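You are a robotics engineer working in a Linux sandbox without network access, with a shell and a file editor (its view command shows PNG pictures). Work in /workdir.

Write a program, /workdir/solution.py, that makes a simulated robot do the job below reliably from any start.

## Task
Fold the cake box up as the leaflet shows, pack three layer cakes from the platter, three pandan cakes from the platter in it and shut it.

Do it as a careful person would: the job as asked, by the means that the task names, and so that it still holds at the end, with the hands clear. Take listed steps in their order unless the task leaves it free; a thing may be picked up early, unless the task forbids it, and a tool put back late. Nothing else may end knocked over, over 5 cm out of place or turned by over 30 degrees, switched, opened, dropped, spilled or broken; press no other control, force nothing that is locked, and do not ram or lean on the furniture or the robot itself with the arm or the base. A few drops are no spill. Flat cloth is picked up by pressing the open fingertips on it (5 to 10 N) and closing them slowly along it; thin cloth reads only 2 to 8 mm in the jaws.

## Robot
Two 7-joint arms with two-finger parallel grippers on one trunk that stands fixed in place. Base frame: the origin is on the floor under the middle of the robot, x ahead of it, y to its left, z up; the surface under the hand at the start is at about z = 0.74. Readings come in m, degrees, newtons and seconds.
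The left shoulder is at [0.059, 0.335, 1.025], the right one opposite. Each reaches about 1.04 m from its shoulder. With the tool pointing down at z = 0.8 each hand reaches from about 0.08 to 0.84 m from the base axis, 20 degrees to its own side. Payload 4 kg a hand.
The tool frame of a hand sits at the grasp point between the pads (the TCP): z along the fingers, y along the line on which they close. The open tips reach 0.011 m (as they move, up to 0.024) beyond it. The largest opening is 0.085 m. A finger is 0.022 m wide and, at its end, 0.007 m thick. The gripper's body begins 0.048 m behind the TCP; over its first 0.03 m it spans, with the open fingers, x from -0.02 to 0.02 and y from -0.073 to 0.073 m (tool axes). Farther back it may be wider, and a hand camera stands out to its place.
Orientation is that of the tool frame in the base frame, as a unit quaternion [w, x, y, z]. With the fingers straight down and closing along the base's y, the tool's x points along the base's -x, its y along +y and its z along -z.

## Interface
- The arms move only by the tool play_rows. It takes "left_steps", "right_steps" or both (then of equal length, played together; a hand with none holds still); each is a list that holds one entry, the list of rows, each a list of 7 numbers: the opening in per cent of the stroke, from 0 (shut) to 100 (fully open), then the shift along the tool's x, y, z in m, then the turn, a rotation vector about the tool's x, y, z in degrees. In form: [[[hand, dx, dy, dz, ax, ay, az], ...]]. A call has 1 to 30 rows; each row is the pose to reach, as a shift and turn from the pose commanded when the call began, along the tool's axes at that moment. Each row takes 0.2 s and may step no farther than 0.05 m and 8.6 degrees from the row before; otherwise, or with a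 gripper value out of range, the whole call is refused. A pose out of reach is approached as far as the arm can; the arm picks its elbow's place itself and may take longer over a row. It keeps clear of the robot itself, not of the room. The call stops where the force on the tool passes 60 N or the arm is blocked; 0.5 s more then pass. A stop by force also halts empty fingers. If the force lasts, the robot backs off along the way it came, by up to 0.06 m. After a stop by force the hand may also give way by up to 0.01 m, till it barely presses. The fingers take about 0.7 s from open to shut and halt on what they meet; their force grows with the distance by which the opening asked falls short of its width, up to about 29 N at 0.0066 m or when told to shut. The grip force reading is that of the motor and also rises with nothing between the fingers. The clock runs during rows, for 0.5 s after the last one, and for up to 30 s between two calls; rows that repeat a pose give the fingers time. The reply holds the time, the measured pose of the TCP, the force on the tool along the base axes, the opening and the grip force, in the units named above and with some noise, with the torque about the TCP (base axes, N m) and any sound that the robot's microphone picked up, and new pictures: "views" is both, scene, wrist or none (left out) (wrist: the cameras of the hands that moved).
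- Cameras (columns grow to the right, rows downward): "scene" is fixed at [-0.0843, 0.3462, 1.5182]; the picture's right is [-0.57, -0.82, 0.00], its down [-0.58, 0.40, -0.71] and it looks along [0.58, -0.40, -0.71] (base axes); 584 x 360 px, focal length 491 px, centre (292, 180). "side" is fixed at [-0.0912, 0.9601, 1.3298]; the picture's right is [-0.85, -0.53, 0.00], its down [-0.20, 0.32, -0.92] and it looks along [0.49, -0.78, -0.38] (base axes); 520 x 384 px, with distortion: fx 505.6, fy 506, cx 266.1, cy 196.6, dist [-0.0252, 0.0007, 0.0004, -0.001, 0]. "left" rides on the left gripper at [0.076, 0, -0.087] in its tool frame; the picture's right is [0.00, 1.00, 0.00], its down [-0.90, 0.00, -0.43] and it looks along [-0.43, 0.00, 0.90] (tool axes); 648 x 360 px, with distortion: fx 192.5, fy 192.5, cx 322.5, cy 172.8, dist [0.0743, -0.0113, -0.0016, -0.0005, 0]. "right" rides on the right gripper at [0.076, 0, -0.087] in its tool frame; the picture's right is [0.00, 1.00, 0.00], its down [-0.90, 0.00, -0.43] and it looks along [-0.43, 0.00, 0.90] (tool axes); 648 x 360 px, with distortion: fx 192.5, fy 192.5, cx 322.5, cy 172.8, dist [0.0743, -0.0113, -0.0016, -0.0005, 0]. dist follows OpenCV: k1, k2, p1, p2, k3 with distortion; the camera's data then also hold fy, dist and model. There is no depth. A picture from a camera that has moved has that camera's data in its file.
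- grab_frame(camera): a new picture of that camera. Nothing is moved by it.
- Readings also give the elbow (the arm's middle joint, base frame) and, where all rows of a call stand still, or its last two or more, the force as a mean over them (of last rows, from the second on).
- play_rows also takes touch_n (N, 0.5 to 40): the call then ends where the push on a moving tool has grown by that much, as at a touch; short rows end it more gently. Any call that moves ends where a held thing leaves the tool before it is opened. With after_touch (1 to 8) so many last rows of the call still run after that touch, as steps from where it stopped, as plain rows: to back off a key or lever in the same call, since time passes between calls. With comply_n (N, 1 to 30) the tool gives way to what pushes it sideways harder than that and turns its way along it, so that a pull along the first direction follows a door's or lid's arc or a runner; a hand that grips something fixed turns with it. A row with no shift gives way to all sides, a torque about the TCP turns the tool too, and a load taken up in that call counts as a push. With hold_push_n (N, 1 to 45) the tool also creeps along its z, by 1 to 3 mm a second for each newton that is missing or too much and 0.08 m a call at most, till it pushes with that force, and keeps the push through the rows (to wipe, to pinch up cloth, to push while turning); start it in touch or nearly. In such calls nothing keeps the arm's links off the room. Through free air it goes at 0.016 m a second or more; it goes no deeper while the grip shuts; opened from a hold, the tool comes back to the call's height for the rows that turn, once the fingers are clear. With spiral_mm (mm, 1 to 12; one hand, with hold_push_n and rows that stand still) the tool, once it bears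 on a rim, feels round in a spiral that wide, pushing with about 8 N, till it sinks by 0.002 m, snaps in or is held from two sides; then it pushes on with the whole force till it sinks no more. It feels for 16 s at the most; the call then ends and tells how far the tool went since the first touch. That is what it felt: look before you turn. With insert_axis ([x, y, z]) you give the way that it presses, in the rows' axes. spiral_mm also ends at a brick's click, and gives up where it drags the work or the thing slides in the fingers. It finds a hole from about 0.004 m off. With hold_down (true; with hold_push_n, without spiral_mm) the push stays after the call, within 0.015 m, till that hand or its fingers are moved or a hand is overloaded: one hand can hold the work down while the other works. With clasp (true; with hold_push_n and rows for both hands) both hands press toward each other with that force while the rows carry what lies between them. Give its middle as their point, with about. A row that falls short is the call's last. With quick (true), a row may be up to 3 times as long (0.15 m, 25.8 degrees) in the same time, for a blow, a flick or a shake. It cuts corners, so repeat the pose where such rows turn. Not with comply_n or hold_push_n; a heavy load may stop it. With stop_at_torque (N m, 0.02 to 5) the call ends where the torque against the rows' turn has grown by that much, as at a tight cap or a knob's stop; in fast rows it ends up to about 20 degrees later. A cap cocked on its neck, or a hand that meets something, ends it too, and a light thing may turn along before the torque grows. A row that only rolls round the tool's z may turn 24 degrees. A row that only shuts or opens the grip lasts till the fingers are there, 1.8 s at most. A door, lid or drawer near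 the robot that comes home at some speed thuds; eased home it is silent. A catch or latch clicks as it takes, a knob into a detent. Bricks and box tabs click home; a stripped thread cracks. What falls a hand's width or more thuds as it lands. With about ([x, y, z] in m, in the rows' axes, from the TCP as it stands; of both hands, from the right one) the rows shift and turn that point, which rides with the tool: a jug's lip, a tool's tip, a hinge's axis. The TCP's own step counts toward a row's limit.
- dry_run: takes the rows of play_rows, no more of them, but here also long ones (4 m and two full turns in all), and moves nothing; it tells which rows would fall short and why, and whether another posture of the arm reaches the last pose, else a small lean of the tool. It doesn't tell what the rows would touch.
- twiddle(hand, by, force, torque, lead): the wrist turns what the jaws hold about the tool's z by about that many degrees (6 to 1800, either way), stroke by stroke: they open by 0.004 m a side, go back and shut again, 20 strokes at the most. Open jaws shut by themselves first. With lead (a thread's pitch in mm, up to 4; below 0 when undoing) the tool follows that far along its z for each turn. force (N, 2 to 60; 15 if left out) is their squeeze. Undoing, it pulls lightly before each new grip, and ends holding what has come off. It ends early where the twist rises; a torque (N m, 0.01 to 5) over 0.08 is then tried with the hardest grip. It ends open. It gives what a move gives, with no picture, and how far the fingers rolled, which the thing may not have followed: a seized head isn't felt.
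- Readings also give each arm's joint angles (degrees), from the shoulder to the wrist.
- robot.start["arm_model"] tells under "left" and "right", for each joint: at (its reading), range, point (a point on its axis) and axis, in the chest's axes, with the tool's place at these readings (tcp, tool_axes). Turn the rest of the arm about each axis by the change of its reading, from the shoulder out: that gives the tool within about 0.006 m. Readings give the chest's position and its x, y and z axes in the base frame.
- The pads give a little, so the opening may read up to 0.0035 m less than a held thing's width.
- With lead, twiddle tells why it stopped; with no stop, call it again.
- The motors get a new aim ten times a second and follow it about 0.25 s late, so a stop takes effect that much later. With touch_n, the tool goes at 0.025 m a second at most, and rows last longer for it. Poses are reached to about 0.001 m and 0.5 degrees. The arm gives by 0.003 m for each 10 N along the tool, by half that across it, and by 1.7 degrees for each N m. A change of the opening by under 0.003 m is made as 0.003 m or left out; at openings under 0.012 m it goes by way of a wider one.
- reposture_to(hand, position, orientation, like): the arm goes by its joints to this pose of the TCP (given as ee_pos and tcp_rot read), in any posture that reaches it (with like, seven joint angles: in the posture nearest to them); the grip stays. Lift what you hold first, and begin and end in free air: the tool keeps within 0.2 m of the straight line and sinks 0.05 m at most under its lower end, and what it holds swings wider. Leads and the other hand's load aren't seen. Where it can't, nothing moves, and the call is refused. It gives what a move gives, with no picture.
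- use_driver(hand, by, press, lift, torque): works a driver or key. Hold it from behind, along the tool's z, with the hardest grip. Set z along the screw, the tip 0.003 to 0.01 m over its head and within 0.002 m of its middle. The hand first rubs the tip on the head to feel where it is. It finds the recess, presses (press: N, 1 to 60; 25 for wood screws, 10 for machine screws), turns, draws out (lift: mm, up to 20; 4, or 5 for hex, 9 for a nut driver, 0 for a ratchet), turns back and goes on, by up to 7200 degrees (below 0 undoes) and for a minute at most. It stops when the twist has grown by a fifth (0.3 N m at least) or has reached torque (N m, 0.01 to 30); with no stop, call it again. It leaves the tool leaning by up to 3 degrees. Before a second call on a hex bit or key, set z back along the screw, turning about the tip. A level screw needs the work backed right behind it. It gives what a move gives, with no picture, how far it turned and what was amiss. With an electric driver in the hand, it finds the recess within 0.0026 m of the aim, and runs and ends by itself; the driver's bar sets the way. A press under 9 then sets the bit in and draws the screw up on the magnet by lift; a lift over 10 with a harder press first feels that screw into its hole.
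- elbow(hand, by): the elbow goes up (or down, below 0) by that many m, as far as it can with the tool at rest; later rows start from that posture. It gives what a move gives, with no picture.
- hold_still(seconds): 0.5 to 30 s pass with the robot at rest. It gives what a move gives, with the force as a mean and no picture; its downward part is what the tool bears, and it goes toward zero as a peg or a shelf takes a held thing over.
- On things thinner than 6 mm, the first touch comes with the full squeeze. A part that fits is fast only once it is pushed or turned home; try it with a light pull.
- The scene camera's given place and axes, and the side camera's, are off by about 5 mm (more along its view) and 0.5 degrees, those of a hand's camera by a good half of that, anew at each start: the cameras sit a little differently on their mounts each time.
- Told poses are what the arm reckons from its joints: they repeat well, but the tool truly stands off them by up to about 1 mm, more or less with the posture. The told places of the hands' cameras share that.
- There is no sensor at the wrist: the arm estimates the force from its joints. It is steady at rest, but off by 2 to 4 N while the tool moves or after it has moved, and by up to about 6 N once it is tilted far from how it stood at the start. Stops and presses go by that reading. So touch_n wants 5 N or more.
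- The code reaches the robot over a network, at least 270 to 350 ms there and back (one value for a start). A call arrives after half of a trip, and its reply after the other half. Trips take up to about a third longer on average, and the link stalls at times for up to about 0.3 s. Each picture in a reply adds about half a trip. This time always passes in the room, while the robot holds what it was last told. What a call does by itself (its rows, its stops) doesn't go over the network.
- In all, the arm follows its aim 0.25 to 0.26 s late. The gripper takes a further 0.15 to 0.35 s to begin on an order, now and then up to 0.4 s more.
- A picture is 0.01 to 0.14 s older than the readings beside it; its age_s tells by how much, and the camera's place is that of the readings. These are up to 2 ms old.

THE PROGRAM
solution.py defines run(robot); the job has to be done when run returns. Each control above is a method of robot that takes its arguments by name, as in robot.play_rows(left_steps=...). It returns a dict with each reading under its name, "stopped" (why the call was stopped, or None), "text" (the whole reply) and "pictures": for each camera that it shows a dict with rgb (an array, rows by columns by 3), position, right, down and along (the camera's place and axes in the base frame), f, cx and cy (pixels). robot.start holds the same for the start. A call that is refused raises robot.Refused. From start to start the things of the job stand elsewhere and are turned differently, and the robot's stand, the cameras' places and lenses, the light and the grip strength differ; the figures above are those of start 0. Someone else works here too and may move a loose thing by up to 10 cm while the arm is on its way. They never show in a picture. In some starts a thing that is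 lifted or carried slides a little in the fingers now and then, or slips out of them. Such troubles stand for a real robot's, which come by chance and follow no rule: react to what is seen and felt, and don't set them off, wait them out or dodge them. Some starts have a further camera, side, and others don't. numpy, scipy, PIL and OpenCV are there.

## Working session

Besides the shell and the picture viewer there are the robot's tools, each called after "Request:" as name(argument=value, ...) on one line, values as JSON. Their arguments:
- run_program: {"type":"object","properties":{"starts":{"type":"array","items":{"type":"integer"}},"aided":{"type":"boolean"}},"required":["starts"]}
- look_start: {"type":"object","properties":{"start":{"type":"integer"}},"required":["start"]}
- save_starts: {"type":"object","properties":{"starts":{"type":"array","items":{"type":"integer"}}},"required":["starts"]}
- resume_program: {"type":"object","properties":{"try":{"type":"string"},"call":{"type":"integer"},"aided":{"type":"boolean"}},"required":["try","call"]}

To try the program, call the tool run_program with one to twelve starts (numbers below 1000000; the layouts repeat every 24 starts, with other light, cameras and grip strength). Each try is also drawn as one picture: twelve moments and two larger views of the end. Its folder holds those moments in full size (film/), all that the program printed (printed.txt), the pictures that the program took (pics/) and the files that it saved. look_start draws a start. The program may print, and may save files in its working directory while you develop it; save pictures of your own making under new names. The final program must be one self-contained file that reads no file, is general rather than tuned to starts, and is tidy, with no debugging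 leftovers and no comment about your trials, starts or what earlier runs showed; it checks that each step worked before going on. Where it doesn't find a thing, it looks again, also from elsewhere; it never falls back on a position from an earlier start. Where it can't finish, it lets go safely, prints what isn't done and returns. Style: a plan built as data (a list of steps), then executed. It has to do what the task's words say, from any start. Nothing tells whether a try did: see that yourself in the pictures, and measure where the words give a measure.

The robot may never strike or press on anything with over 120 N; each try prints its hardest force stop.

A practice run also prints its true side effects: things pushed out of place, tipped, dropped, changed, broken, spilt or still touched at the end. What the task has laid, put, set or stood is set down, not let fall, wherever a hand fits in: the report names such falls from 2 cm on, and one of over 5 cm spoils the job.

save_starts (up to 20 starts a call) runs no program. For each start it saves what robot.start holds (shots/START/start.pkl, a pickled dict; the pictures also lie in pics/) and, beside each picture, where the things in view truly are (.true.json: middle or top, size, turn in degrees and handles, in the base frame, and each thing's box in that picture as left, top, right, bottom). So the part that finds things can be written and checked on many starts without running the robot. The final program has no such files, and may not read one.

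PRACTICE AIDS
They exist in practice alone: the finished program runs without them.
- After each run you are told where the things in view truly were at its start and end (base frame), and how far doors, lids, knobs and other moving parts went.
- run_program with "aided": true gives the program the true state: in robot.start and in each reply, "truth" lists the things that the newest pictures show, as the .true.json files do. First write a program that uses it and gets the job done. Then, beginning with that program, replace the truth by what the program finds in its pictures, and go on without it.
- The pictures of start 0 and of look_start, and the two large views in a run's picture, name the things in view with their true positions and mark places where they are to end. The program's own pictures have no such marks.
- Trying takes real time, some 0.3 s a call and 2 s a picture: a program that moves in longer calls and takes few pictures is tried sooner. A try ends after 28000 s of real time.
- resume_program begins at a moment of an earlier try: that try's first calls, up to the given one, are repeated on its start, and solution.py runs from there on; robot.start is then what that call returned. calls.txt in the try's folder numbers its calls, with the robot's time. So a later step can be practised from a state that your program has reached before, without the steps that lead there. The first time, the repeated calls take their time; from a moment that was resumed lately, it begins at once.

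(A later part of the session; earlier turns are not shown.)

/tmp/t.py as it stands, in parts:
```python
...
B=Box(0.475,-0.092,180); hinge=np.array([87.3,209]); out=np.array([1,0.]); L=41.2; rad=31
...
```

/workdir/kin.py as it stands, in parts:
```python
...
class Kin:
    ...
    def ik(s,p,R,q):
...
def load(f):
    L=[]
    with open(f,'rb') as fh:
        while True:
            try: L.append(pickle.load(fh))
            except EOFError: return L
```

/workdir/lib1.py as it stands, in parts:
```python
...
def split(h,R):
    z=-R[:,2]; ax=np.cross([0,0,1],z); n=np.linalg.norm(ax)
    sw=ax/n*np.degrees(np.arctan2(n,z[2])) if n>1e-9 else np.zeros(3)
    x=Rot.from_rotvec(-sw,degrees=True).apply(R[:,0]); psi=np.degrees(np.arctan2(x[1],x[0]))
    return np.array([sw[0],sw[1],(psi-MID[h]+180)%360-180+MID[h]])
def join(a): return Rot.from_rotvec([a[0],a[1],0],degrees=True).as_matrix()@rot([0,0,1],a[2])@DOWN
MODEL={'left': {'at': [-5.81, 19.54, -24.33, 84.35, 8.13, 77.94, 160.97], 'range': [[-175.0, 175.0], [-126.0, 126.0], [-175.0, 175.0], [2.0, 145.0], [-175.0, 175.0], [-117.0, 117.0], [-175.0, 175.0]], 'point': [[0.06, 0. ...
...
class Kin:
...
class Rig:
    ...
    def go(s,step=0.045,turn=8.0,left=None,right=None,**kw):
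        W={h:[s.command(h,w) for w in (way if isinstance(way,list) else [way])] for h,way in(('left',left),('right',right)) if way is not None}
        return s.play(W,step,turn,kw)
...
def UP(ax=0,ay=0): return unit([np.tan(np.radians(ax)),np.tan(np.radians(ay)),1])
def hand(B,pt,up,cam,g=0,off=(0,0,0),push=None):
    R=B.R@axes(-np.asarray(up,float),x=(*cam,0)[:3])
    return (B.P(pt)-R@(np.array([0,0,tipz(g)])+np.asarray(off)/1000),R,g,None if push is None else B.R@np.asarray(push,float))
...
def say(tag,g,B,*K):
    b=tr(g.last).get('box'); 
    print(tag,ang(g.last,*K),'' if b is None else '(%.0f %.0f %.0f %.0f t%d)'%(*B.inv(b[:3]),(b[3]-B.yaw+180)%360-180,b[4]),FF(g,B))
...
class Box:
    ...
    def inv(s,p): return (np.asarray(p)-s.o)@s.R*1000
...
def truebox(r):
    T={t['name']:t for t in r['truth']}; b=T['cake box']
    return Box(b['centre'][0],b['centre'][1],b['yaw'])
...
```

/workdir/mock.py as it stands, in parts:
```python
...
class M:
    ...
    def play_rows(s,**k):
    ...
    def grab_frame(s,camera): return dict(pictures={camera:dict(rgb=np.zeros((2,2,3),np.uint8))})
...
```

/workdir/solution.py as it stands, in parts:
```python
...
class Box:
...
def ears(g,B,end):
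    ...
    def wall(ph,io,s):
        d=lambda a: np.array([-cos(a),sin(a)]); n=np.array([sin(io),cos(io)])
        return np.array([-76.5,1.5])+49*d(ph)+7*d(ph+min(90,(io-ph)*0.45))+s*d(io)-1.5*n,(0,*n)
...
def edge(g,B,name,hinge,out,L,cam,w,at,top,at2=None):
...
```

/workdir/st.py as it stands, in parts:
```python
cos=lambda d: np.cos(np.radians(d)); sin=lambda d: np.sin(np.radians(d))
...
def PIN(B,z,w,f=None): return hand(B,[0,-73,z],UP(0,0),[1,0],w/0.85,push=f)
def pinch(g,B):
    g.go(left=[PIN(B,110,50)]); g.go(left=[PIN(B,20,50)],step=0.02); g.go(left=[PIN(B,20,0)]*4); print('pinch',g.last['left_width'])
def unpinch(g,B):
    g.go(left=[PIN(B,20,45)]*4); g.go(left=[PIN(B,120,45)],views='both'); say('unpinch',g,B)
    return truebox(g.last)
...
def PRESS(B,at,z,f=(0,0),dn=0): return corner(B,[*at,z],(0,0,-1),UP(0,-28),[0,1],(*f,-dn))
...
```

View /workdir/v/a.png

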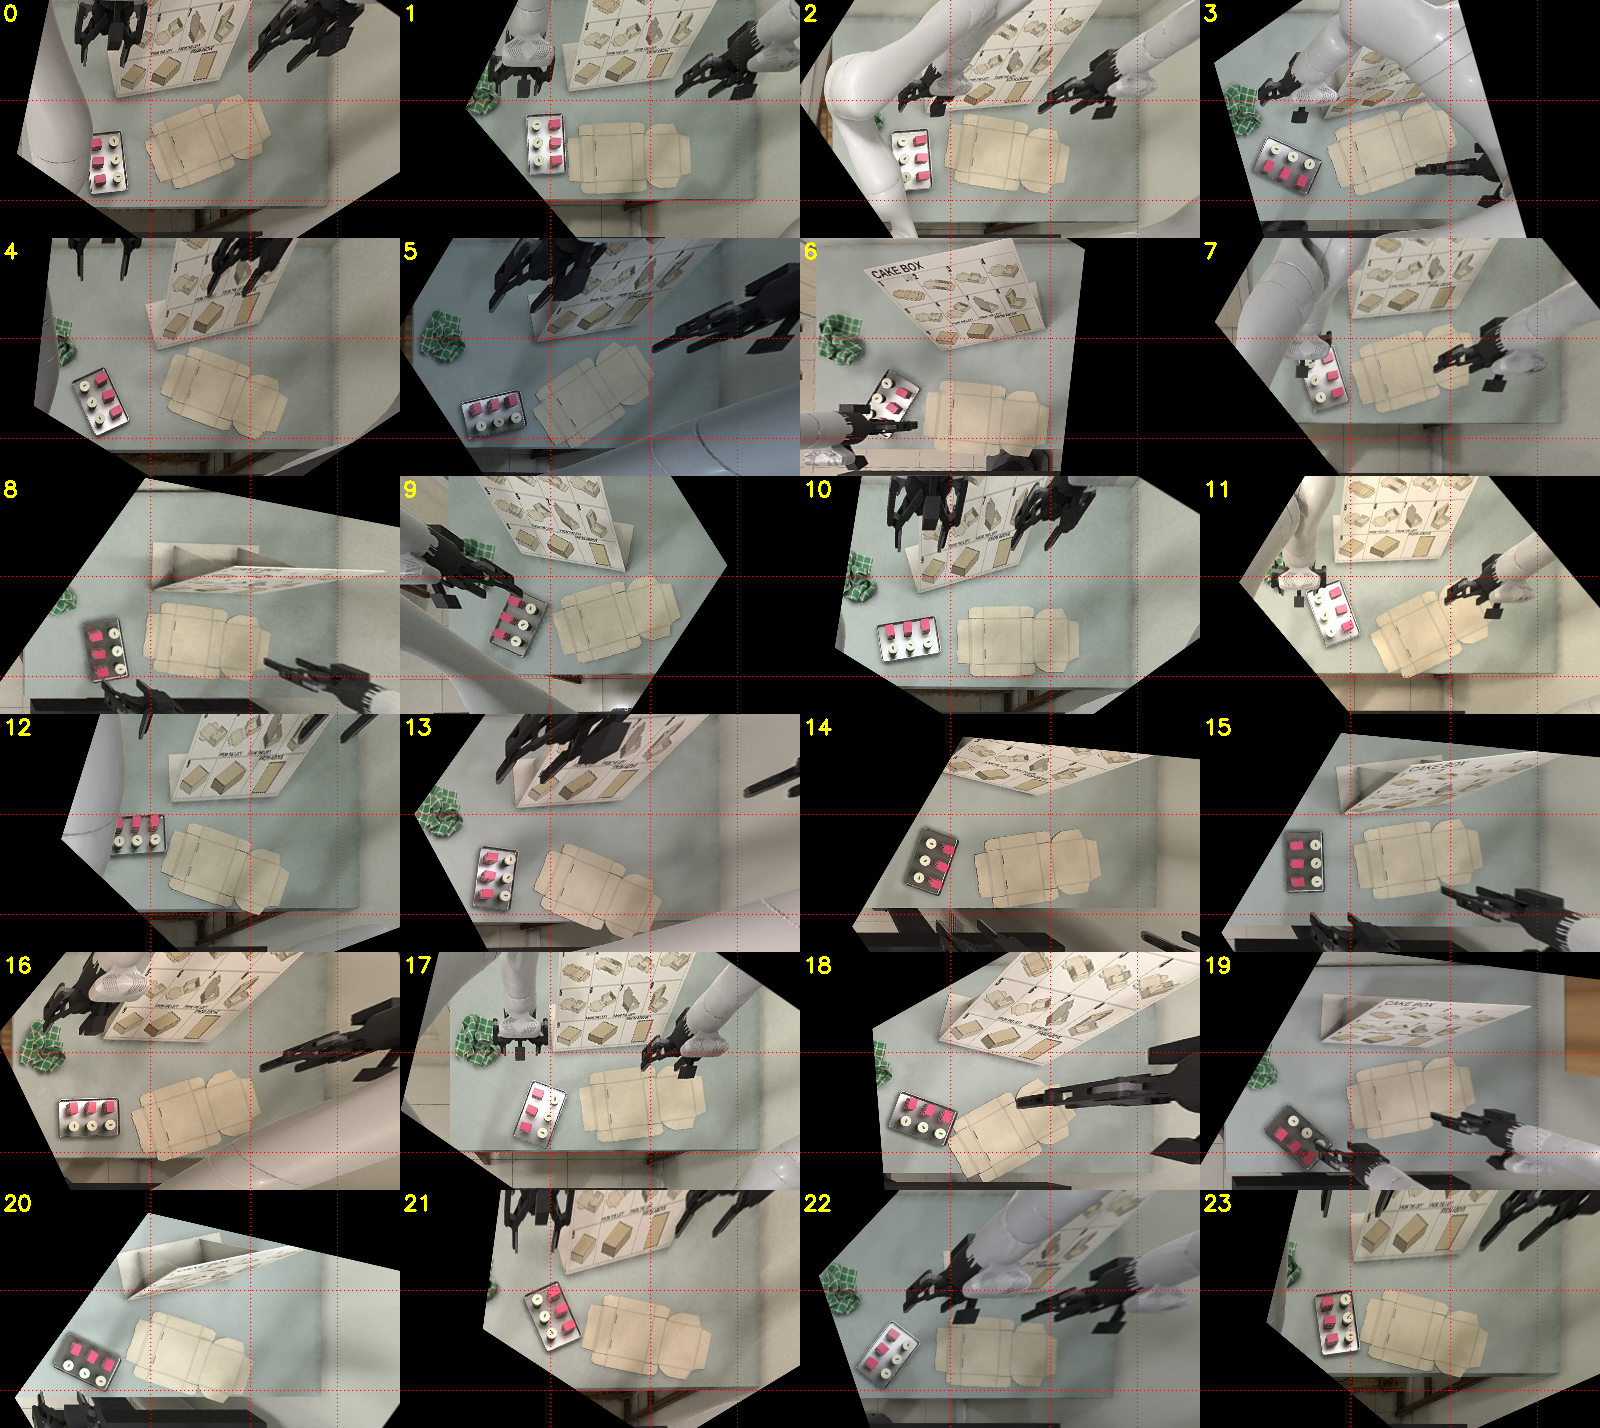

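```bash
cd /workdir; python3 - <<'E'
import pickle,cv2,numpy as np
T=[]
for s in (8,22):
    st=pickle.load(open(f'shots/{s}/start.pkl','rb'))
    R=[]
    for c in('scene','side','right'):
        I=st['pictures'][c]['rgb'][:,:,::-1]; J=np.zeros((384,650,3),np.uint8); J[:I.shape[0],:I.shape[1]]=I[:384,:650]; R.append(J)
    T.append(np.hstack(R))
cv2.imwrite('v/a.png',np.vstack(T))
E
```

```text
(no output)
```

View /workdir/v/a.png

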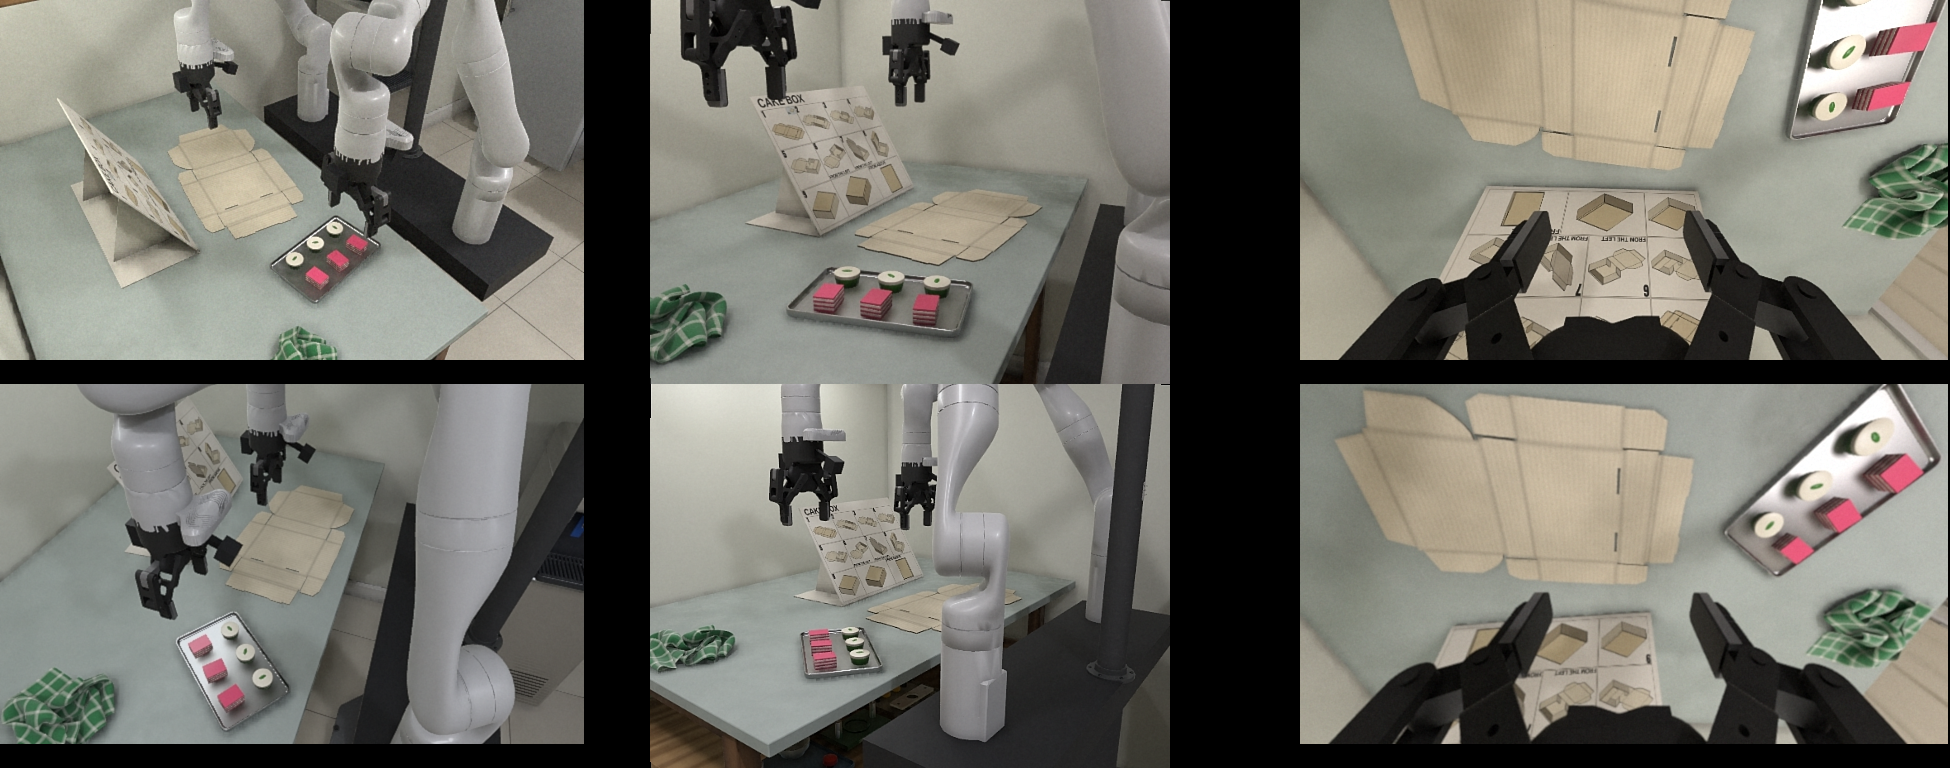

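```bash
cd /workdir; python3 - <<'E'
import pickle,cv2,numpy as np,json,glob
np.set_printoptions(precision=3,suppress=True)
st=pickle.load(open('shots/8/start.pkl','rb'))
def ray(p,u,v):
    K=np.array([[p['f'],0,p['cx']],[0,p.get('fy',p['f']),p['cy']],[0,0,1]])
    x,y=cv2.undistortPoints(np.array([[[u,v]]],float),K,np.array(p.get('dist',[0]*5),float))[0,0]
    d=x*np.array(p['right'])+y*np.array(p['down'])+np.array(p['along']); return np.array(p['position']),d/np.linalg.norm(d)
def tri(*R):
    A=sum(np.eye(3)-np.outer(d,d) for o,d in R); b=sum((np.eye(3)-np.outer(d,d))@o for o,d in R); return np.linalg.solve(A,b)
def pl(o,d,z=0.74): return o+d*(z-o[2])/d[2]
P=st['pictures']
print(tri(ray(P['scene'],197,251),ray(P['side'],170,236)),tri(ray(P['scene'],59,100),ray(P['side'],100,97)),pl(*ray(P['side'],263,186)),pl(*ray(P['right'],186,186)),pl(*ray(P['right'],399,191)))
print({k:type(v) for k,v in P['right'].items()}); print([k for k in st])
S=set()
for f in glob.glob('shots/*/pics/*.true.json'):
    t=json.load(open(f)); t=t if isinstance(t,list) else t['things']
    for x in t:
        if x['name'] in('cake box','platter'): S.add((x['name'],tuple(x['size']),tuple(x['foot_top_z'])))
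print(S)
print([ (s,pickle.load(open(f'shots/{s}/start.pkl','rb'))['pictures']['right']['f']) for s in range(0,24,3)])
E
```

```text
[ 0.65  -0.004  0.748] [ 0.842 -0.122  1.074] [ 0.661 -0.477  0.74 ] [ 0.638 -0.426  0.74 ] [0.65  0.003 0.74 ]
{'position': <class 'numpy.ndarray'>, 'right': <class 'numpy.ndarray'>, 'down': <class 'numpy.ndarray'>, 'along': <class 'numpy.ndarray'>, 'f': <class 'float'>, 'cx': <class 'float'>, 'cy': <class 'float'>, 'fy': <class 'float'>, 'dist': <class 'numpy.ndarray'>, 'model': <class 'str'>, 'age_s': <class 'float'>, 'rgb': <class 'numpy.ndarray'>}
['stopped', 'text', 'clock', 'left_ee_pos', 'left_tcp_rot', 'left_wrist_force', 'left_ft_torque', 'left_width', 'left_gripper_force', 'left_joint angles', 'left_elbow', 'right_ee_pos', 'right_tcp_rot', 'right_wrist_force', 'right_ft_torque', 'right_width', 'right_gripper_force', 'right_joint angles', 'right_elbow', 'chest position', 'chest axes', 'pictures', 'arm_model']
{('platter', (0.15, 0.24, 0.012), (0.74, 0.752)), ('cake box', (0.183, 0.153, 0.003), (0.74, 0.743))}
[(0, 192.5), (3, 192.5), (6, 192.5), (9, 192.5), (12, 192.5), (15, 192.5), (18, 192.5), (21, 192.5)]
```

```bash
cd /workdir; cat runs/029_start0/printed.txt | cut -c1-140; ls runs/029_start0/pics | tr '\n' ' ' | cut -c1-900
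```

```text
drag  (-16 4 2 9 t0) l[0,0,-2] r[0,0,-1]
clamp RS=-0.0 LS=-0.0 (1 -0 2 0 t0) l[24,-2,2] r[-25,,2,,1]
th12 RS=12.3 LS=11.6 (2 -0 2 0 t0) l[25,-3,1] r[-26,,2,,2]
th24 RS=28.3 LS=26.4 (2 -0 1 0 t0) l[23,-4,4] r[-22,,2,,6]
th35 RS=43.7 LS=39.5 (2 -0 1 0 t0) l[16,-4,7] r[-15,,2,,7]
rel RS=19.2 LS=16.8 (1 -1 2 0 t0) l[-1,0,0] r[0,0,0]
50 RS=55.2 LS=50.4 (2 -0 1 0 t0) l[6,-2,1] r[-6,1,0]
th90 RS=90.7 LS=91.0 (1 -1 7 0 t1) l[3,-1,-1] r[-4,1,-1]
th120 RS=106.8 LS=132.8 (-9 -0 3 0 t1) l[3,-1,-1] r[-4,0,0]
th150 RS=136.4 LS=141.1 (-8 -0 1 0 t0) l[4,-1,5] r[-9,0,13]
th162 RS=141.4 LS=147.1 (-8 -0 1 0 t0) l[5,-2,11] r[-10,,0,19]
rel RS=76.5 LS=81.1 RFE=-0.5 LFE=-8.7 RBE=-0.4 LBE=-8.9 (-9 -0 2 0 t0) l[-2,0,-2] r[0,1,0]
hold  (0 0 1 0 t0) l[-1,-1,21] r[0,0,1]
ph135 RBE=138.2 RS=76.9 (-5 -6 1 0 t0) l[-2,-7,22] r[0,1,0]
sq RBE=170.5 RS=83.7 (-5 -6 1 0 t0) l[-2,-7,22] r[1,0,0]
rel RBE=91.6 RS=76.7 (-5 -2 1 1 t0) l[-3,-4,20] r[0,0,-1]
ph135 LBE=131.2 LS=83.3 (-4 -3 1 1 t0) l[-3,-4,19] r[1,0,1]
sq LBE=169.0 LS=97.3 (-4 -3 1 0 t0) l[-3,-4,20] r[-2,3,1]
rel LBE=91.1 LS=81.3 (-0 -1 1 -1 t0) l[-3,-2,19] r[0,0,-1]
free RFE=-0.5 LFE=-8.7 RBE=91.4 LBE=91.1 RS=76.6 LS=81.3 FW=0.6 TOP=None IW=None (-0 -1 2 -1 t0) l[0,0,-1] r[1,0,-1]
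hold  (0 0 1 0 t0) l[-1,-1,-1] r[3,2,22]
ph135 RFE=136.5 RS=75.7 (0 0 1 0 t0) l[-1,-1,0] r[0,1,18]
sq RFE=168.4 RS=89.3 (0 0 1 0 t0) l[-2,-1,0] r[0,1,18]
rel RFE=90.9 RS=76.9 (-1 0 1 -1 t0) l[-2,-1,-2] r[-1,0,18]
ph135 LFE=138.2 LS=82.0 (-1 0 1 -1 t0) l[0,-2,-1] r[-1,0,18]
sq LFE=168.3 LS=91.5 (-1 0 1 -1 t0) l[-1,1,-1] r[-1,0,18]
rel LFE=90.8 LS=81.6 (1 -1 1 0 t0) l[-1,1,-1] r[-1,0,19]
free RFE=None LFE=90.8 RBE=91.3 LBE=91.0 RS=76.8 LS=81.6 FW=0.1 TOP=-0.0 IW=None (1 -1 2 0 t0) l[-1,1,-2] r[0,0,-1]
calls 51
hold  (-1 0 1 0 t0) l[-1,0,-2] r[0,-1,19]
clamp FW=0.0 TOP=-0.0 IW=-0.0 RS=76.8 LS=81.6 RFE=None LFE=None (-1 0 1 0 t0) l[0,-22,,2] r[0,10,34]
8 FW=-0.0 TOP=8.1 IW=8.1 RS=76.8 LS=81.6 RFE=None LFE=None (-1 0 1 0 t0) l[-1,-22,,1] r[0,10,34]
16 FW=-0.0 TOP=17.0 IW=20.6 RS=76.8 LS=81.6 RFE=None LFE=None (-1 0 1 0 t0) l[-2,-17,,3] r[0,10,34]
26 FW=0.2 TOP=2.0 IW=9.0 RS=76.8 LS=81.6 RFE=None LFE=None (-1 0 1 0 t0) l[-2,-1,-4] r[0,10,34]
36 FW=0.2 TOP=2.0 IW=9.0 RS=76.8 LS=81.6 RFE=None LFE=None (-1 0 1 0 t0) l[-2,-2,-1] r[0,10,34]
rel FW=None TOP=2.0 IW=9.0 RS=76.8 LS=81.6 RFE=90.7 LFE=None (-1 0 1 0 t0) l[-1,-2,-1] r[0,0,34]
55 FW=-0.0 TOP=2.6 IW=9.6 RS=76.8 LS=81.6 RFE=None LFE=None (-1 0 1 0 t0) l[-1,-1,-1] r[-1,-1,34]
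90 FW=-0.0 TOP=2.6 IW=9.6 RS=76.8 LS=81.6 RFE=None LFE=None (-1 0 1 0 t0) l[-2,0,-1] r[-1,-1,34]
a45 FW=-0.0 TOP=2.6 IW=None RS=76.8 LS=None RFE=90.7 LFE=90.8 (-1 0 1 0 t0) l[-2,0,0] r[-1,-1,34]
a90 FW=-0.0 TOP=2.6 IW=9.6 RS=None LS=None RFE=90.7 LFE=90.8 (-1 0 1 0 t0) l[-2,1,1] r[-1,-1,34]
a100 FW=-0.0 TOP=2.6 IW=None RS=76.8 LS=None RFE=90.7 LFE=90.8 (-1 0 1 0 t0) l[-3,1,1] r[-1,-1,34]
a110 FW=-0.0 TOP=2.6 IW=9.6 RS=None LS=None RFE=90.7 LFE=90.8 (-1 0 1 0 t0) l[-2,0,1] r[-1,-1,34]
a125 FW=-0.0 TOP=2.6 IW=9.6 RS=None LS=None RFE=90.7 LFE=90.8 (-1 0 1 0 t0) l[-1,-1,0] r[-1,-1,34]
a140 FW=-0.0 TOP=2.6 IW=9.6 RS=None LS=None RFE=90.7 LFE=90.8 (-1 0 1 0 t0) l[-1,1,-1] r[-1,-1,34]
w20 FW=-0.0 TOP=2.6 IW=9.6 RS=None LS=None RFE=90.7 LFE=90.8 (-1 0 1 0 t0) l[-1,0,0] r[-1,-1,34]
w0 FW=-0.0 TOP=2.6 IW=9.6 RS=None LS=None RFE=90.7 LFE=90.8 (-1 0 1 0 t0) l[-1,-1,-1] r[-1,-1,34]
[] 0.0
open FW=-0.0 TOP=2.6 IW=9.6 RS=None LS=None RFE=90.7 LFE=90.8 (-1 0 1 0 t0) l[-1,-1,0] r[-1,-1,34]
free RFE=90.7 LFE=90.8 RBE=91.3 LBE=91.0 RS=None LS=81.6 FW=0.0 TOP=2.6 IW=9.6 (-1 0 2 0 t0) l[-1,-1,0] r[1,0,0]
000_left.json 000_left.png 000_right.json 000_right.png 000_scene.json 000_scene.png 000_side.json 000_side.png 009_left.json 009_left.png 009_right.json 009_right.png 009_scene.json 009_scene.png 028_left.json 028_left.png 028_right.json 028_right.png 028_scene.json 028_scene.png 029_left.json 029_left.png 029_right.json 029_right.png 029_scene.json 029_scene.png 049_left.json 049_left.png 049_scene.json 049_scene.png 070_right.json 070_right.png 070_scene.json 070_scene.png 077_left.json 077_left.png 077_right.json 077_right.png 077_scene.json 077_scene.png 088_left.json 088_left.png 088_scene.json 088_scene.png 103_right.json 103_right.png 103_scene.json 103_scene.png 
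```

```bash
cd /workdir; cat geo.py | head -60; cat fit.py | head -60; ls runs/048_start0/pics/*.png | xargs -n1 basename | tr '\n' ' '; python3 - <<'E'
import cv2,numpy as np
F=['029_start0/pics/009_right','029_start0/pics/029_left','029_start0/pics/049_left','048_start0/pics/','']
import glob
G=sorted(glob.glob('runs/048_start0/pics/*_left.png'))
I=[cv2.imread('runs/'+f+'.png') for f in F[:3]]+[cv2.imread('runs/029_start0/pics/070_right.png')]
cv2.imwrite('v/a.png',np.vstack([np.hstack(I[0:2]),np.hstack(I[2:4])]))
E
```

```text
import json,pickle,numpy as np,collections
np.set_printoptions(precision=4,suppress=True,linewidth=200)
A=collections.defaultdict(lambda:collections.defaultdict(list))
for s in range(24):
    T={}
    for c in ['scene','side','left','right']:
        d=json.load(open(f'shots/{s}/pics/000_{c}.true.json'))
        for t in d['things']: T[t['name']]=t
    b=T['cake box']; a=np.radians(b['yaw'])
    # refine yaw
    R=np.array([[np.cos(a),-np.sin(a),0],[np.sin(a),np.cos(a),0],[0,0,1]])
    c=np.array(b['centre']); c[2]=0.74
    for n,t in T.items():
        if 'pivot' in t:
            A[n]['pivot'].append((np.array(t['pivot'])-c)@R)
            A[n]['centre'].append((np.array(t['centre'])-c)@R)
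            A[n]['axis'].append(np.array(t['axis'])@R)
            A[n]['so'].append(t['shut_open'])
            if 'handles' in t: A[n]['h'].append((np.array(t['handles'][0])-c)@R)
    if 'cake box leaflet' in T: print(s,T['cake box leaflet'])
    if 'green napkin' in T: print(s,T['green napkin'])
for n in A:
    print(n,len(A[n]['pivot']))
    for k in A[n]: print('   ',k,np.mean(A[n][k],0))
from kin import *
from lib0 import quat_R,tipz
import sys
from scipy.optimize import nnls
np.set_printoptions(precision=4,suppress=True,linewidth=200)
st=pickle.load(open('shots/0/start.pkl','rb'))
A=[];b=[];N=[]
for run in sys.argv[1:]:
  L=load(f'runs/{run}_start0/log.pkl')
  if run=='018': L=L[:7]
  for h in('left','right'):
    K=Kin(st,h)
    for l in L:
        r=l['r']; q=r[h+'_joint angles']; p,R,_,_=K.fk(q)
        f=np.array(r[h+'_wrist_force'])
        if np.linalg.norm(f)<6 or r['stopped']: continue
        F=np.r_[f,np.cross(R[:,2]*0.022,f)]
        e=np.r_[np.array(r[h+'_ee_pos'])-l['cmd'][h][0],Rot.from_matrix(quat_R(r[h+'_tcp_rot'])@l['cmd'][h][1].T).as_rotvec()]
        if np.linalg.norm(e[:3])>0.03: continue
        J=K.jac(q); tau=J.T@F; z=R[:,2]
        w=np.array([1,1,1,.2,.2,.2]); M=J*tau
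        X=np.c_[M[:,:4].sum(1),M[:,4:].sum(1),np.r_[z*(z@f),0,0,0],np.r_[f-z*(z@f),0,0,0]]
        A.append(X*w[:,None]); b.append(e*w); N.append((run,h,f,e,X))
A=np.vstack(A);b=np.concatenate(b)
c,res=nnls(A,b); print(1/c[:2],c[2:]*1000,np.std(A@c-b)*1000,np.std(b)*1000)
for run,h,f,e,X in N[::max(1,len(N)//16)]:
    m=X@c; print(run,h,f,np.round(e[:3]*1000,1),np.round(m[:3]*1000,1),np.round(np.degrees(e[3:]),1),np.round(np.degrees(m[3:]),1))
145_left.png 145_scene.png 149_left.png 149_scene.png 167_left.png 167_right.png 167_scene.png 171_left.png 171_scene.png 188_left.png 188_right.png 188_scene.png 192_left.png 192_scene.png 204_left.png 204_right.png 204_scene.png 209_left.png 209_right.png 209_scene.png 212_right.png 212_scene.png 213_right.png 213_scene.png 214_right.png 214_scene.png 215_right.png 215_scene.png 217_left.png 217_scene.png 220_left.png 220_right.png 220_scene.png 221_right.png 221_scene.png 222_right.png 222_scene.png 223_right.png 223_scene.png 224_right.png 224_scene.png 226_left.png 226_right.png 226_scene.png 228_left.png 228_right.png 228_scene.png 229_left.png 229_right.png 229_scene.png 230_left.png 230_right.png 230_scene.png 231_left.png 231_right.png 231_scene.png 232_left.png 232_right.png 232_scene.png 233_left.png 233_right.png 233_scene.png 234_right.png 234_scene.png 235_right.png 235_scene.png 237_left.png 237_scene.png 238_left.png 238_scene.png 241_right.png 241_scene.png 
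```

View /workdir/v/a.png

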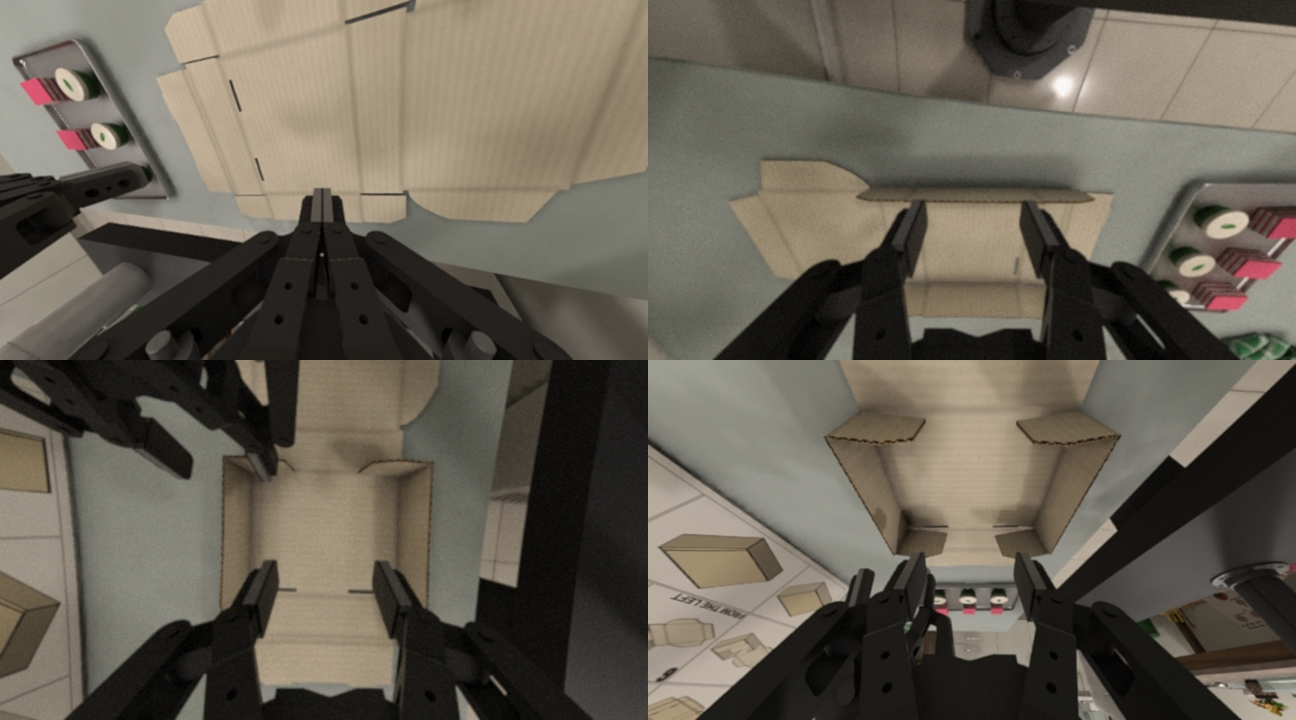

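```bash
cd /workdir; cat > e1.py <<'E'
def main(robot):
    g=Rig(robot); B=truebox(robot.start); K=('RW',)
    at=(-15,205); hinge=np.array([87.3,209]); out=np.array([1.,0]); L=41.2
    pinch(g,B); T=Box(0.475,-0.092,180); g.go(left=PIN(T,20,0),step=0.015); B=unpinch(g,T)
    g.go(left=(B.P([0,-40,180]),None))
    def W(r,z,f=0,dn=0,ov=0): return hand(B,[*(hinge+out*r),z],UP(*(out*ov)),(-1,0),45,(11,0,0),(*(-out*f),-dn))
    A=lambda th,f,low: W(L*cos(th)-f*0.05,L*sin(th)-low,f)
    g.go(left=PRESS(B,(at[0],at[1]-110),120)); g.go(right=[(np.r_[g.p['right'][:2],max(g.p['right'][2],0.86)],None),W(L+16,100)]); g.go(left=PRESS(B,at,100))
    g.go(left=PRESS(B,at,12),right=W(L+16,10)); g.go(left=PRESS(B,at,3),right=W(L+16,-1),step=0.004)
    p0=np.array(g.last['left_ee_pos'])
    r=robot.play_rows(left_steps=[[[0,0,0,0,0,0,0]]*12],hold_push_n=42,hold_down=True,insert_axis=[float(v) for v in g.R['left'].T@[0,0,-1]]); g.last=r
    print(r['text'][:330].replace('\n',' | '),(np.array(r['left_ee_pos'])-p0)*1000); say('held',g,B,*K)
    for f in (0,10,18,24):
        r=g.go(right=[A(0,f,1)],step=0.004); say(f'clamp{f}',g,B,*K); print((np.array(r['left_ee_pos'])-p0)*1000)
    g.go(right=[A(11,20,1),A(21,18,1)],step=0.003); say('21',g,B,*K)
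    g.go(right=[A(15,6,1),W(L+12,10)],step=0.005); say('rel',g,B,*K)
    u=g.R['left'].T@[0,0,0.02]
    r=robot.play_rows(left_steps=[[[0,*(u*k),0,0,0] for k in (1,2,3,4)]]); print(r['text'][:200].replace('\n',' | '),(np.array(r['left_ee_pos'])-p0)*1000)
E
cat lib1.py st.py e1.py > solution.py
```

```text
(no output)
```

Request:
resume_program(try="039_start0", call=104, aided=true)

```text
start 0: the program ran to its end; ended at 290 s after 20 calls; force stops 0; side effects: none; picture: runs/049_start0/film.png
truly, at the start (base frame, m): cake box middle [0.507, -0.184, 0.741], turned -159.0 degrees; layer cake middle [0.502, 0.212, 0.755], turned -82.0 degrees; cake box inside top [0.507, -0.185, 0.743], turned -159.0 degrees; layer cake middle [0.363, 0.197, 0.755], turned -80.0 degrees; layer cake middle [0.433, 0.204, 0.755], turned -89.0 degrees; pandan cake middle [0.37, 0.127, 0.755], turned -84.0 degrees; pandan cake middle [0.51, 0.142, 0.755], turned 16.0 degrees; pandan cake middle [0.44, 0.135, 0.755], turned -34.0 degrees; platter middle [0.436, 0.171, 0.746], turned -84.0 degrees; cake box front wall middle [0.47, -0.089, 0.741], turned to -0.0 degrees (shut 90.0, open 0.0); cake box right front ear middle [0.362, -0.13, 0.741], turned to -0.0 degrees (shut 90.0, open 0.0); cake box wall top middle [0.46, -0.064, 0.741], turned to -0.0 degrees (shut 90.0, open 0.0); cake box right side middle [0.399, -0.226, 0.741], turned to 0.0 degrees (shut 90.0, open 0.0); cake box inner wall middle [0.45, -0.038, 0.741], turned to 0.0 degrees (shut 90.0, open 0.0); cake box left front ear middle [0.578, -0.046, 0.741], turned to -0.0 degrees (shut 90.0, open 0.0); cake box back wall middle [0.544, -0.278, 0.741], turned to -0.0 degrees (shut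 90.0, open 0.0)
truly, at the end (base frame, m): cake box middle [0.483, -0.094, 0.742], turned 179.0 degrees; layer cake middle [0.502, 0.212, 0.755], turned -82.0 degrees; cake box inside top [0.483, -0.096, 0.743], turned 179.0 degrees; layer cake middle [0.363, 0.197, 0.755], turned -80.0 degrees; layer cake middle [0.433, 0.204, 0.755], turned -89.0 degrees; pandan cake middle [0.37, 0.127, 0.755], turned -84.0 degrees; pandan cake middle [0.51, 0.142, 0.755], turned 16.0 degrees; pandan cake middle [0.44, 0.135, 0.755], turned -34.0 degrees; cake box right lid wing middle [0.373, -0.292, 0.742], turned to 0.0 degrees (shut 90.0, open 0.0); cake box lid middle [0.479, -0.291, 0.741], turned to 0.0 degrees (shut 90.0, open 0.0); cake box left lid wing middle [0.584, -0.297, 0.742], turned to 0.4 degrees (shut 90.0, open 0.0); cake box lid flap middle [0.477, -0.383, 0.742], turned to 0.1 degrees (shut 90.0, open 0.0); cake box back wall middle [0.481, -0.196, 0.742], turned to -0.0 degrees (shut 90.0, open 0.0); cake box left back ear middle [0.545, -0.168, 0.765], turned to 90.9 degrees (shut 90.0, open 0.0); cake box right back ear middle [0.417, -0.165, 0.766], turned to 91.4 degrees (shut 90.0, open 0.0); cake box left side middle [0.574, -0.096, 0.766], turned to 91.5 degrees (shut 90.0, open 0.0)
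truly, parts that move: cake box front wall turns from 90 (shut) to 0 (open) degrees: -0 at the start, -0 to 89.6 on the way, 89.5 at the end; cake box right front ear turns from 90 (shut) to 0 (open) degrees: -0 at the start, -0 to -0 on the way, -0 at the end; cake box wall top turns from 90 (shut) to 0 (open) degrees: -0 at the start, -0 to 82.5 on the way, 80.9 at the end; cake box right side turns from 90 (shut) to 0 (open) degrees: 0 at the start, 0 to 89 on the way, 89 at the end; cake box inner wall turns from 90 (shut) to 0 (open) degrees: 0 at the start, 0 to 98.1 on the way, 98.1 at the end; cake box left front ear turns from 90 (shut) to 0 (open) degrees: -0 at the start, -0 to -0 on the way, -0 at the end; cake box back wall turns from 90 (shut) to 0 (open) degrees: -0 at the start, -0 to -0 on the way, -0 at the end; cake box left side turns from 90 (shut) to 0 (open) degrees: 91.5 at the start, 91.5 to 91.5 on the way, 91.5 at the end
pinch 0.0096
unpinch  (-1 1 2 0 t0) l[-2,0,-2] r[-1,0,0]
clock: 278.1 | left_ee_pos: [0.5013, -0.3009, 0.7686] | left_tcp_rot: [0.174, 0.684, -0.684, 0.184] | left_wrist_force: [-7.1, 14.2, 41.4] | left_mean force: [-4.76, 10.75, 30.9] | left_still pressing with: 42 | left_ft_torque: [-0.17, 0.46, -0.14] | left_width: 0.0 | left_gripper_force: 18.8 | left_joint angles: [37.7, 67.8, -25.3, 55.8, 4.9, 36 [ 3.8 -4.9 -0.9]
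held RW=0.1 (-3 5 2 0 t0) l[7,-14,41] r[0,0,1]
clamp0 RW=0.1 (-3 5 2 0 t0) l[7,-14,42] r[-1,2,-1]
[ 3.8 -4.9 -0.9]
clamp10 RW=0.4 (-4 6 2 0 t0) l[6,-12,40] r[4,1,-1]
[ 4.5 -5.6 -0.9]
clamp18 RW=0.9 (-9 7 2 0 t0) l[3,-8,40] r[9,2,-1]
[ 7.6 -7.3 -0.8]
clamp24 RW=0.7 (-12 8 2 -1 t0) l[2,-8,41] r[12,2,-2]
[ 9.6 -8.  -0.8]
21 RW=0.0 (-12 8 2 -1 t0) l[1,-7,40] r[1,0,-2]
rel RW=0.0 (-12 8 2 -1 t0) l[1,-7,40] r[-1,1,-1]
clock: 290.3 | left_ee_pos: [0.4981, -0.2964, 0.8075] | left_tcp_rot: [0.171, 0.687, -0.685, 0.171] | left_wrist_force: [2.3, 0.3, -1.2] | left_ft_torque: [-0.12, 0.12, -0.12] | left_width: 0.0 | left_gripper_for [ 0.6 -0.4 38. ]
```

```bash
mkdir -p /workdir/src; cd /workdir/src; cat > a_base.py <<'E'
"""Fold the cake box, pack three layer cakes and three pandan cakes into it and shut it.

Poses on the box are given in its own frame, in mm: the origin lies on the table under the middle of
the floor, x points to the right side wall, y to the lid and z up.
"""
import re
from collections import namedtuple
from functools import partial

import cv2
import numpy as np
from scipy.spatial.transform import Rotation

HANDS = ('left', 'right')
TABLE = 0.74
STROKE = 85.0


class Trouble(Exception):
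    """A step could not be carried through."""


# ---------------------------------------------------------------- geometry

def cos(degrees):
    return np.cos(np.radians(degrees))


def sin(degrees):
    return np.sin(np.radians(degrees))


def wrap(degrees, period=360):
    return (degrees + period / 2) % period - period / 2


def unit(v):
    v = np.asarray(v, float)
    return v / np.linalg.norm(v)


def turn(axis, degrees):
    return Rotation.from_rotvec(unit(axis) * degrees, degrees=True).as_matrix()


def tool_axes(lean, cam):
    """Tool pointing down, its body leaning by (x, y) degrees and its camera on the side cam."""
    z = -unit([*np.tan(np.radians(lean)), 1])
    x = np.array([*cam, 0.0])
    x = unit(x - z * (x @ z))
    return np.stack([x, np.cross(z, x), z], 1)


def tip_reach(width):
    """How far the fingertips reach beyond the TCP (m) at this opening (mm)."""
    return np.sqrt(0.05715 ** 2 - (width / 2000 - 0.0049) ** 2) - 0.0326 + 0.0006 * width / STROKE


Pose = namedtuple('Pose', 'p R width push', defaults=(None,))


class Frame:
    """A place and heading on the table."""

    def __init__(self, x, y, yaw):
        self.x, self.y, self.yaw = x, y, yaw
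        self.origin = np.array([x, y, TABLE])
        self.R = turn((0, 0, 1), yaw)

    def point(self, mm):
        return self.origin + np.asarray(mm, float) @ self.R.T / 1000

    def local(self, point):
        return (np.asarray(point) - self.origin) @ self.R * 1000

    def off(self, other):
        """Distance (mm) and turn (degrees) to another frame."""
        return np.linalg.norm(self.origin - other.origin) * 1000, abs(wrap(self.yaw - other.yaw))

    def pose(self, point, lean=(0, 0), cam=(1, 0), width=0, spot=(0, 0), push=None):
        """Pose that puts the spot (tool x, y) of the fingertips on point and pushes there (N)."""
        R = self.R @ tool_axes(lean, cam)
        p = self.point(point) - R @ [spot[0] / 1000, spot[1] / 1000, tip_reach(width)]
        return Pose(p, R, width, None if push is None else self.R @ np.asarray(push, float))

    def poke(self, point, toward, lean, cam, push=None):
        """Pose that puts the corner of the shut fingers that is foremost along toward on point."""
        corners = np.array([(a * u, b * v, w) for u, v, w in ((11, 7, 0), (8, 13.5, -5.5))
                            for a in (1, -1) for b in (1, -1)]) @ tool_axes(lean, cam).T
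        reach = corners @ np.asarray(toward, float)
        corner = corners[reach > reach.max() - 0.3].mean(0)
        return self.pose(np.asarray(point) - corner, lean, cam, push=push)


def raised(pose, mm):
    return Pose(pose.p + [0, 0, mm / 1000], pose.R, pose.width)


# ---------------------------------------------------------------- arms

JOINT_STIFFNESS = np.array([940.0] * 4 + [350.0] * 3)
GREATEST_OFFSET = 0.028
TWIST_MIDDLE = {'left': -90, 'right': 60}


def swing_twist(hand, R):
    """An orientation as its lean and its turn about the vertical, within the wrist's range."""
    axis = np.cross([0, 0, 1], -R[:, 2])
    size = np.linalg.norm(axis)
    swing = axis / max(size, 1e-9) * np.degrees(np.arctan2(size, -R[2, 2]))
    x = Rotation.from_rotvec(-swing, degrees=True).apply(R[:, 0])
    twist = np.degrees(np.arctan2(x[1], x[0]))
    return np.array([swing[0], swing[1], TWIST_MIDDLE[hand] + wrap(twist - TWIST_MIDDLE[hand])])


def from_swing_twist(a):
    swing = Rotation.from_rotvec([a[0], a[1], 0], degrees=True).as_matrix()
    return swing @ turn((0, 0, 1), a[2]) @ np.diag([1.0, -1, -1])


def hand_balls(pose):
    """Balls (centres, radii) that cover a gripper, its camera and the wrist."""
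    half, tip = pose.width / 2, tip_reach(pose.width) * 1000
    balls = [(0, 0, -85, 38), (0, 0, -125, 42), (0, 0, -170, 47), (0, 0, -220, 47), (0, 0, -270, 50),
             (0, 0, -310, 60), (-46, 0, -88, 24), (78, 0, -95, 27)]
    for s in (1, -1):
        balls += [(0, s * (half + 5), tip - 9, 11), (0, s * (half + 5), tip - 27, 11),
                  (0, s * (half + 18), tip - 48, 17), (0, s * (50 + half / 5), -62, 17)]
    balls = np.array(balls) / 1000
    return pose.p + balls[:, :3] @ pose.R.T, balls[:, 3]


def hand_gap(left, right):
    (a, ra), (b, rb) = hand_balls(left), hand_balls(right)
    return (np.linalg.norm(a[:, None] - b[None], axis=2) - ra[:, None] - rb[None]).min()


class Arms:
    """Moves the hands through poses in the base frame."""

    def __init__(self, robot):
        self.robot = robot
        self.reply = robot.start
        self.model = robot.start['arm_model']
        self.aim = {h: self.measured(h) for h in HANDS}

    def measured(self, hand):
        w, x, y, z = self.reply[hand + '_tcp_rot']
        return Pose(np.array(self.reply[hand + '_ee_pos'], float), Rotation.from_quat([x, y, z, w]).as_matrix(),
                    min(self.reply[hand + '_width'] * 1000, STROKE))

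    def tip(self, hand):
        pose = self.measured(hand)
        return pose.p + pose.R[:, 2] * tip_reach(pose.width)

    def force(self, hand):
        return np.array(self.reply[hand + '_wrist_force'], float)

    def give(self, hand, force, R):
        """Shift and turn by which the arm yields when its fingertips exert this force."""
        model = self.model[hand]
        change = np.radians(np.array(self.reply[hand + '_joint angles']) - model['at'])
        Q, t, points, axes = np.eye(3), np.zeros(3), [], []
        for axis, point, angle in zip(np.array(model['axis']), np.array(model['point']), change):
            points.append(Q @ point + t)
            axes.append(Q @ axis)
            step = Rotation.from_rotvec(axis * angle).as_matrix()
            t, Q = t + Q @ (point - step @ point), Q @ step
        J = np.vstack([np.cross(axes, Q @ model['tcp'] + t - np.array(points)).T, np.array(axes).T])
        yielded = J @ (J.T @ np.r_[force, np.cross(R[:, 2] * 0.02, force)] / JOINT_STIFFNESS)
        yielded[:3] += R[:, 2] * (R[:, 2] @ force) * 0.0003
        return yielded

    def command(self, hand, pose):
        """The pose to ask for, so that the arm stands at pose while it exerts pose.push."""
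        if pose.push is None:
            return pose
        d = self.give(hand, pose.push, pose.R)
        d *= min(1, GREATEST_OFFSET / max(np.linalg.norm(d[:3]), 1e-9))
        return Pose(pose.p + d[:3], Rotation.from_rotvec(d[3:]).as_matrix() @ pose.R, pose.width)

    def path(self, ways, step, spin):
        """Both hands' poses row by row, along their lists of waypoints."""
        at, rows = dict(self.aim), []
        for k in range(max(map(len, ways.values()))):
            to = {h: way[min(k, len(way) - 1)] for h, way in ways.items()}
            ends = {h: (swing_twist(h, at[h].R), swing_twist(h, to[h].R)) for h in to}
            count = max(max(np.linalg.norm(to[h].p - at[h].p) * 1000 / step,
                            (np.linalg.norm((b - a)[:2]) + abs(b - a)[2]) / spin) for h, (a, b) in ends.items())
            count = max(1, int(np.ceil(count - 1e-6)))
            for s in np.arange(1, count + 1) / count:
                rows.append({**at, **{h: Pose(at[h].p + (to[h].p - at[h].p) * s, from_swing_twist(a + (b - a) * s),
                                              to[h].width) for h, (a, b) in ends.items()}})
            at.update(to)
        return rows

    def rows(self, hand, poses):
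        aim = self.aim[hand]
        return [[[float(v) for v in (pose.width / STROKE * 100, *(aim.R.T @ (pose.p - aim.p)),
                                     *Rotation.from_matrix(aim.R.T @ pose.R).as_rotvec(degrees=True))]
                 for pose in poses]]

    def go(self, step=45, spin=8, **ways):
        """Move one hand or both through waypoints, by at most step (mm) and spin (degrees) a row."""
        ways = {h: [self.command(h, w) for w in (way if isinstance(way, list) else [way])] for h, way in ways.items()}
        rows = self.path(ways, step, spin)
        if min(hand_gap(**row) for row in rows) < min(-0.004, hand_gap(**self.aim)):
            raise Trouble('the hands would touch')
        while rows:
            count = 1
            while count < min(30, len(rows)) and all(np.trace(self.aim[h].R.T @ rows[count][h].R) > -0.7 for h in ways):
                count += 1
            self.reply = self.robot.play_rows(**{h + '_steps': self.rows(h, [r[h] for r in rows[:count]]) for h in ways})
            self.aim.update(rows[count - 1])
            why = self.reply['stopped']
            if why:
                for h in HANDS:
                    self.aim[h] = self.measured(h)._replace(width=self.aim[h].width)
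                if 'left the tool' not in why:
                    raise Trouble(why)
                row = re.search(r'row (\d+)', why)
                rest = rows[(int(row.group(1)) if row else count) - 1:]
                rows, count = self.path({h: [r[h] for r in rest] for h in HANDS}, step, spin), 0
                ways = dict.fromkeys(HANDS)
            rows = rows[count:]
        for h in ways:
            if np.linalg.norm(self.measured(h).p - self.aim[h].p) > GREATEST_OFFSET + 0.008:
                self.settle(h)
                raise Trouble(f'the {h} hand fell short')

    def travel(self, **goals):
        """Go through free air, one hand after the other where they would come close otherwise."""
        routes = [{h: [goal] for h, goal in goals.items()}]
        routes += [{h: [goal if h == first else self.aim[h], goal] for h, goal in goals.items()} for first in goals]
        gaps = [min(min(hand_gap(**row) for row in self.path(route, 45, 8)), 0.02) for route in routes]
        self.go(**routes[int(np.argmax(gaps))])

    def bear(self, hand, force, rise=0, keep=False):
        """Push with force under the robot's own force control, rising by so many mm meanwhile."""
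        aim = self.aim[hand]
        shift = self.give(hand, force, aim.R)[:3]
        poses = [aim] * 7 + [raised(aim, mm) for mm in np.arange(2, rise + 1, 2)]
        self.reply = self.robot.play_rows(**{hand + '_steps': self.rows(hand, poses)}, hold_down=keep,
                                          hold_push_n=float(force @ unit(shift)),
                                          insert_axis=[float(v) for v in aim.R.T @ unit(shift)])
        self.aim[hand] = aim._replace(p=self.measured(hand).p + shift)
        if self.reply['stopped']:
            self.settle(hand)
            raise Trouble(self.reply['stopped'])

    def settle(self, hand):
        """Take the place where an unloaded hand stands as its aim."""
        self.aim[hand] = self.aim[hand]._replace(p=self.measured(hand).p)

    def tidy_elbows(self):
        """Raise an elbow that has swung out toward the room."""
        for hand in HANDS:
            if abs(self.reply[hand + '_elbow'][1]) > 0.5 and self.reply[hand + '_elbow'][2] < 1.36:
                self.reply = self.robot.elbow(hand=hand, by=0.3)
E
cat > c_steps.py <<'E'


# ---------------------------------------------------------------- working on the box

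FLAT_PLACE = (0.435, -0.16)
NEAR_WING_X, LID_WORK_X, PACKING_X = 0.478, 0.44, 0.43

Edge = namedtuple('Edge', 'panel hinge out length hand cam force hold fold_hold fold_to')
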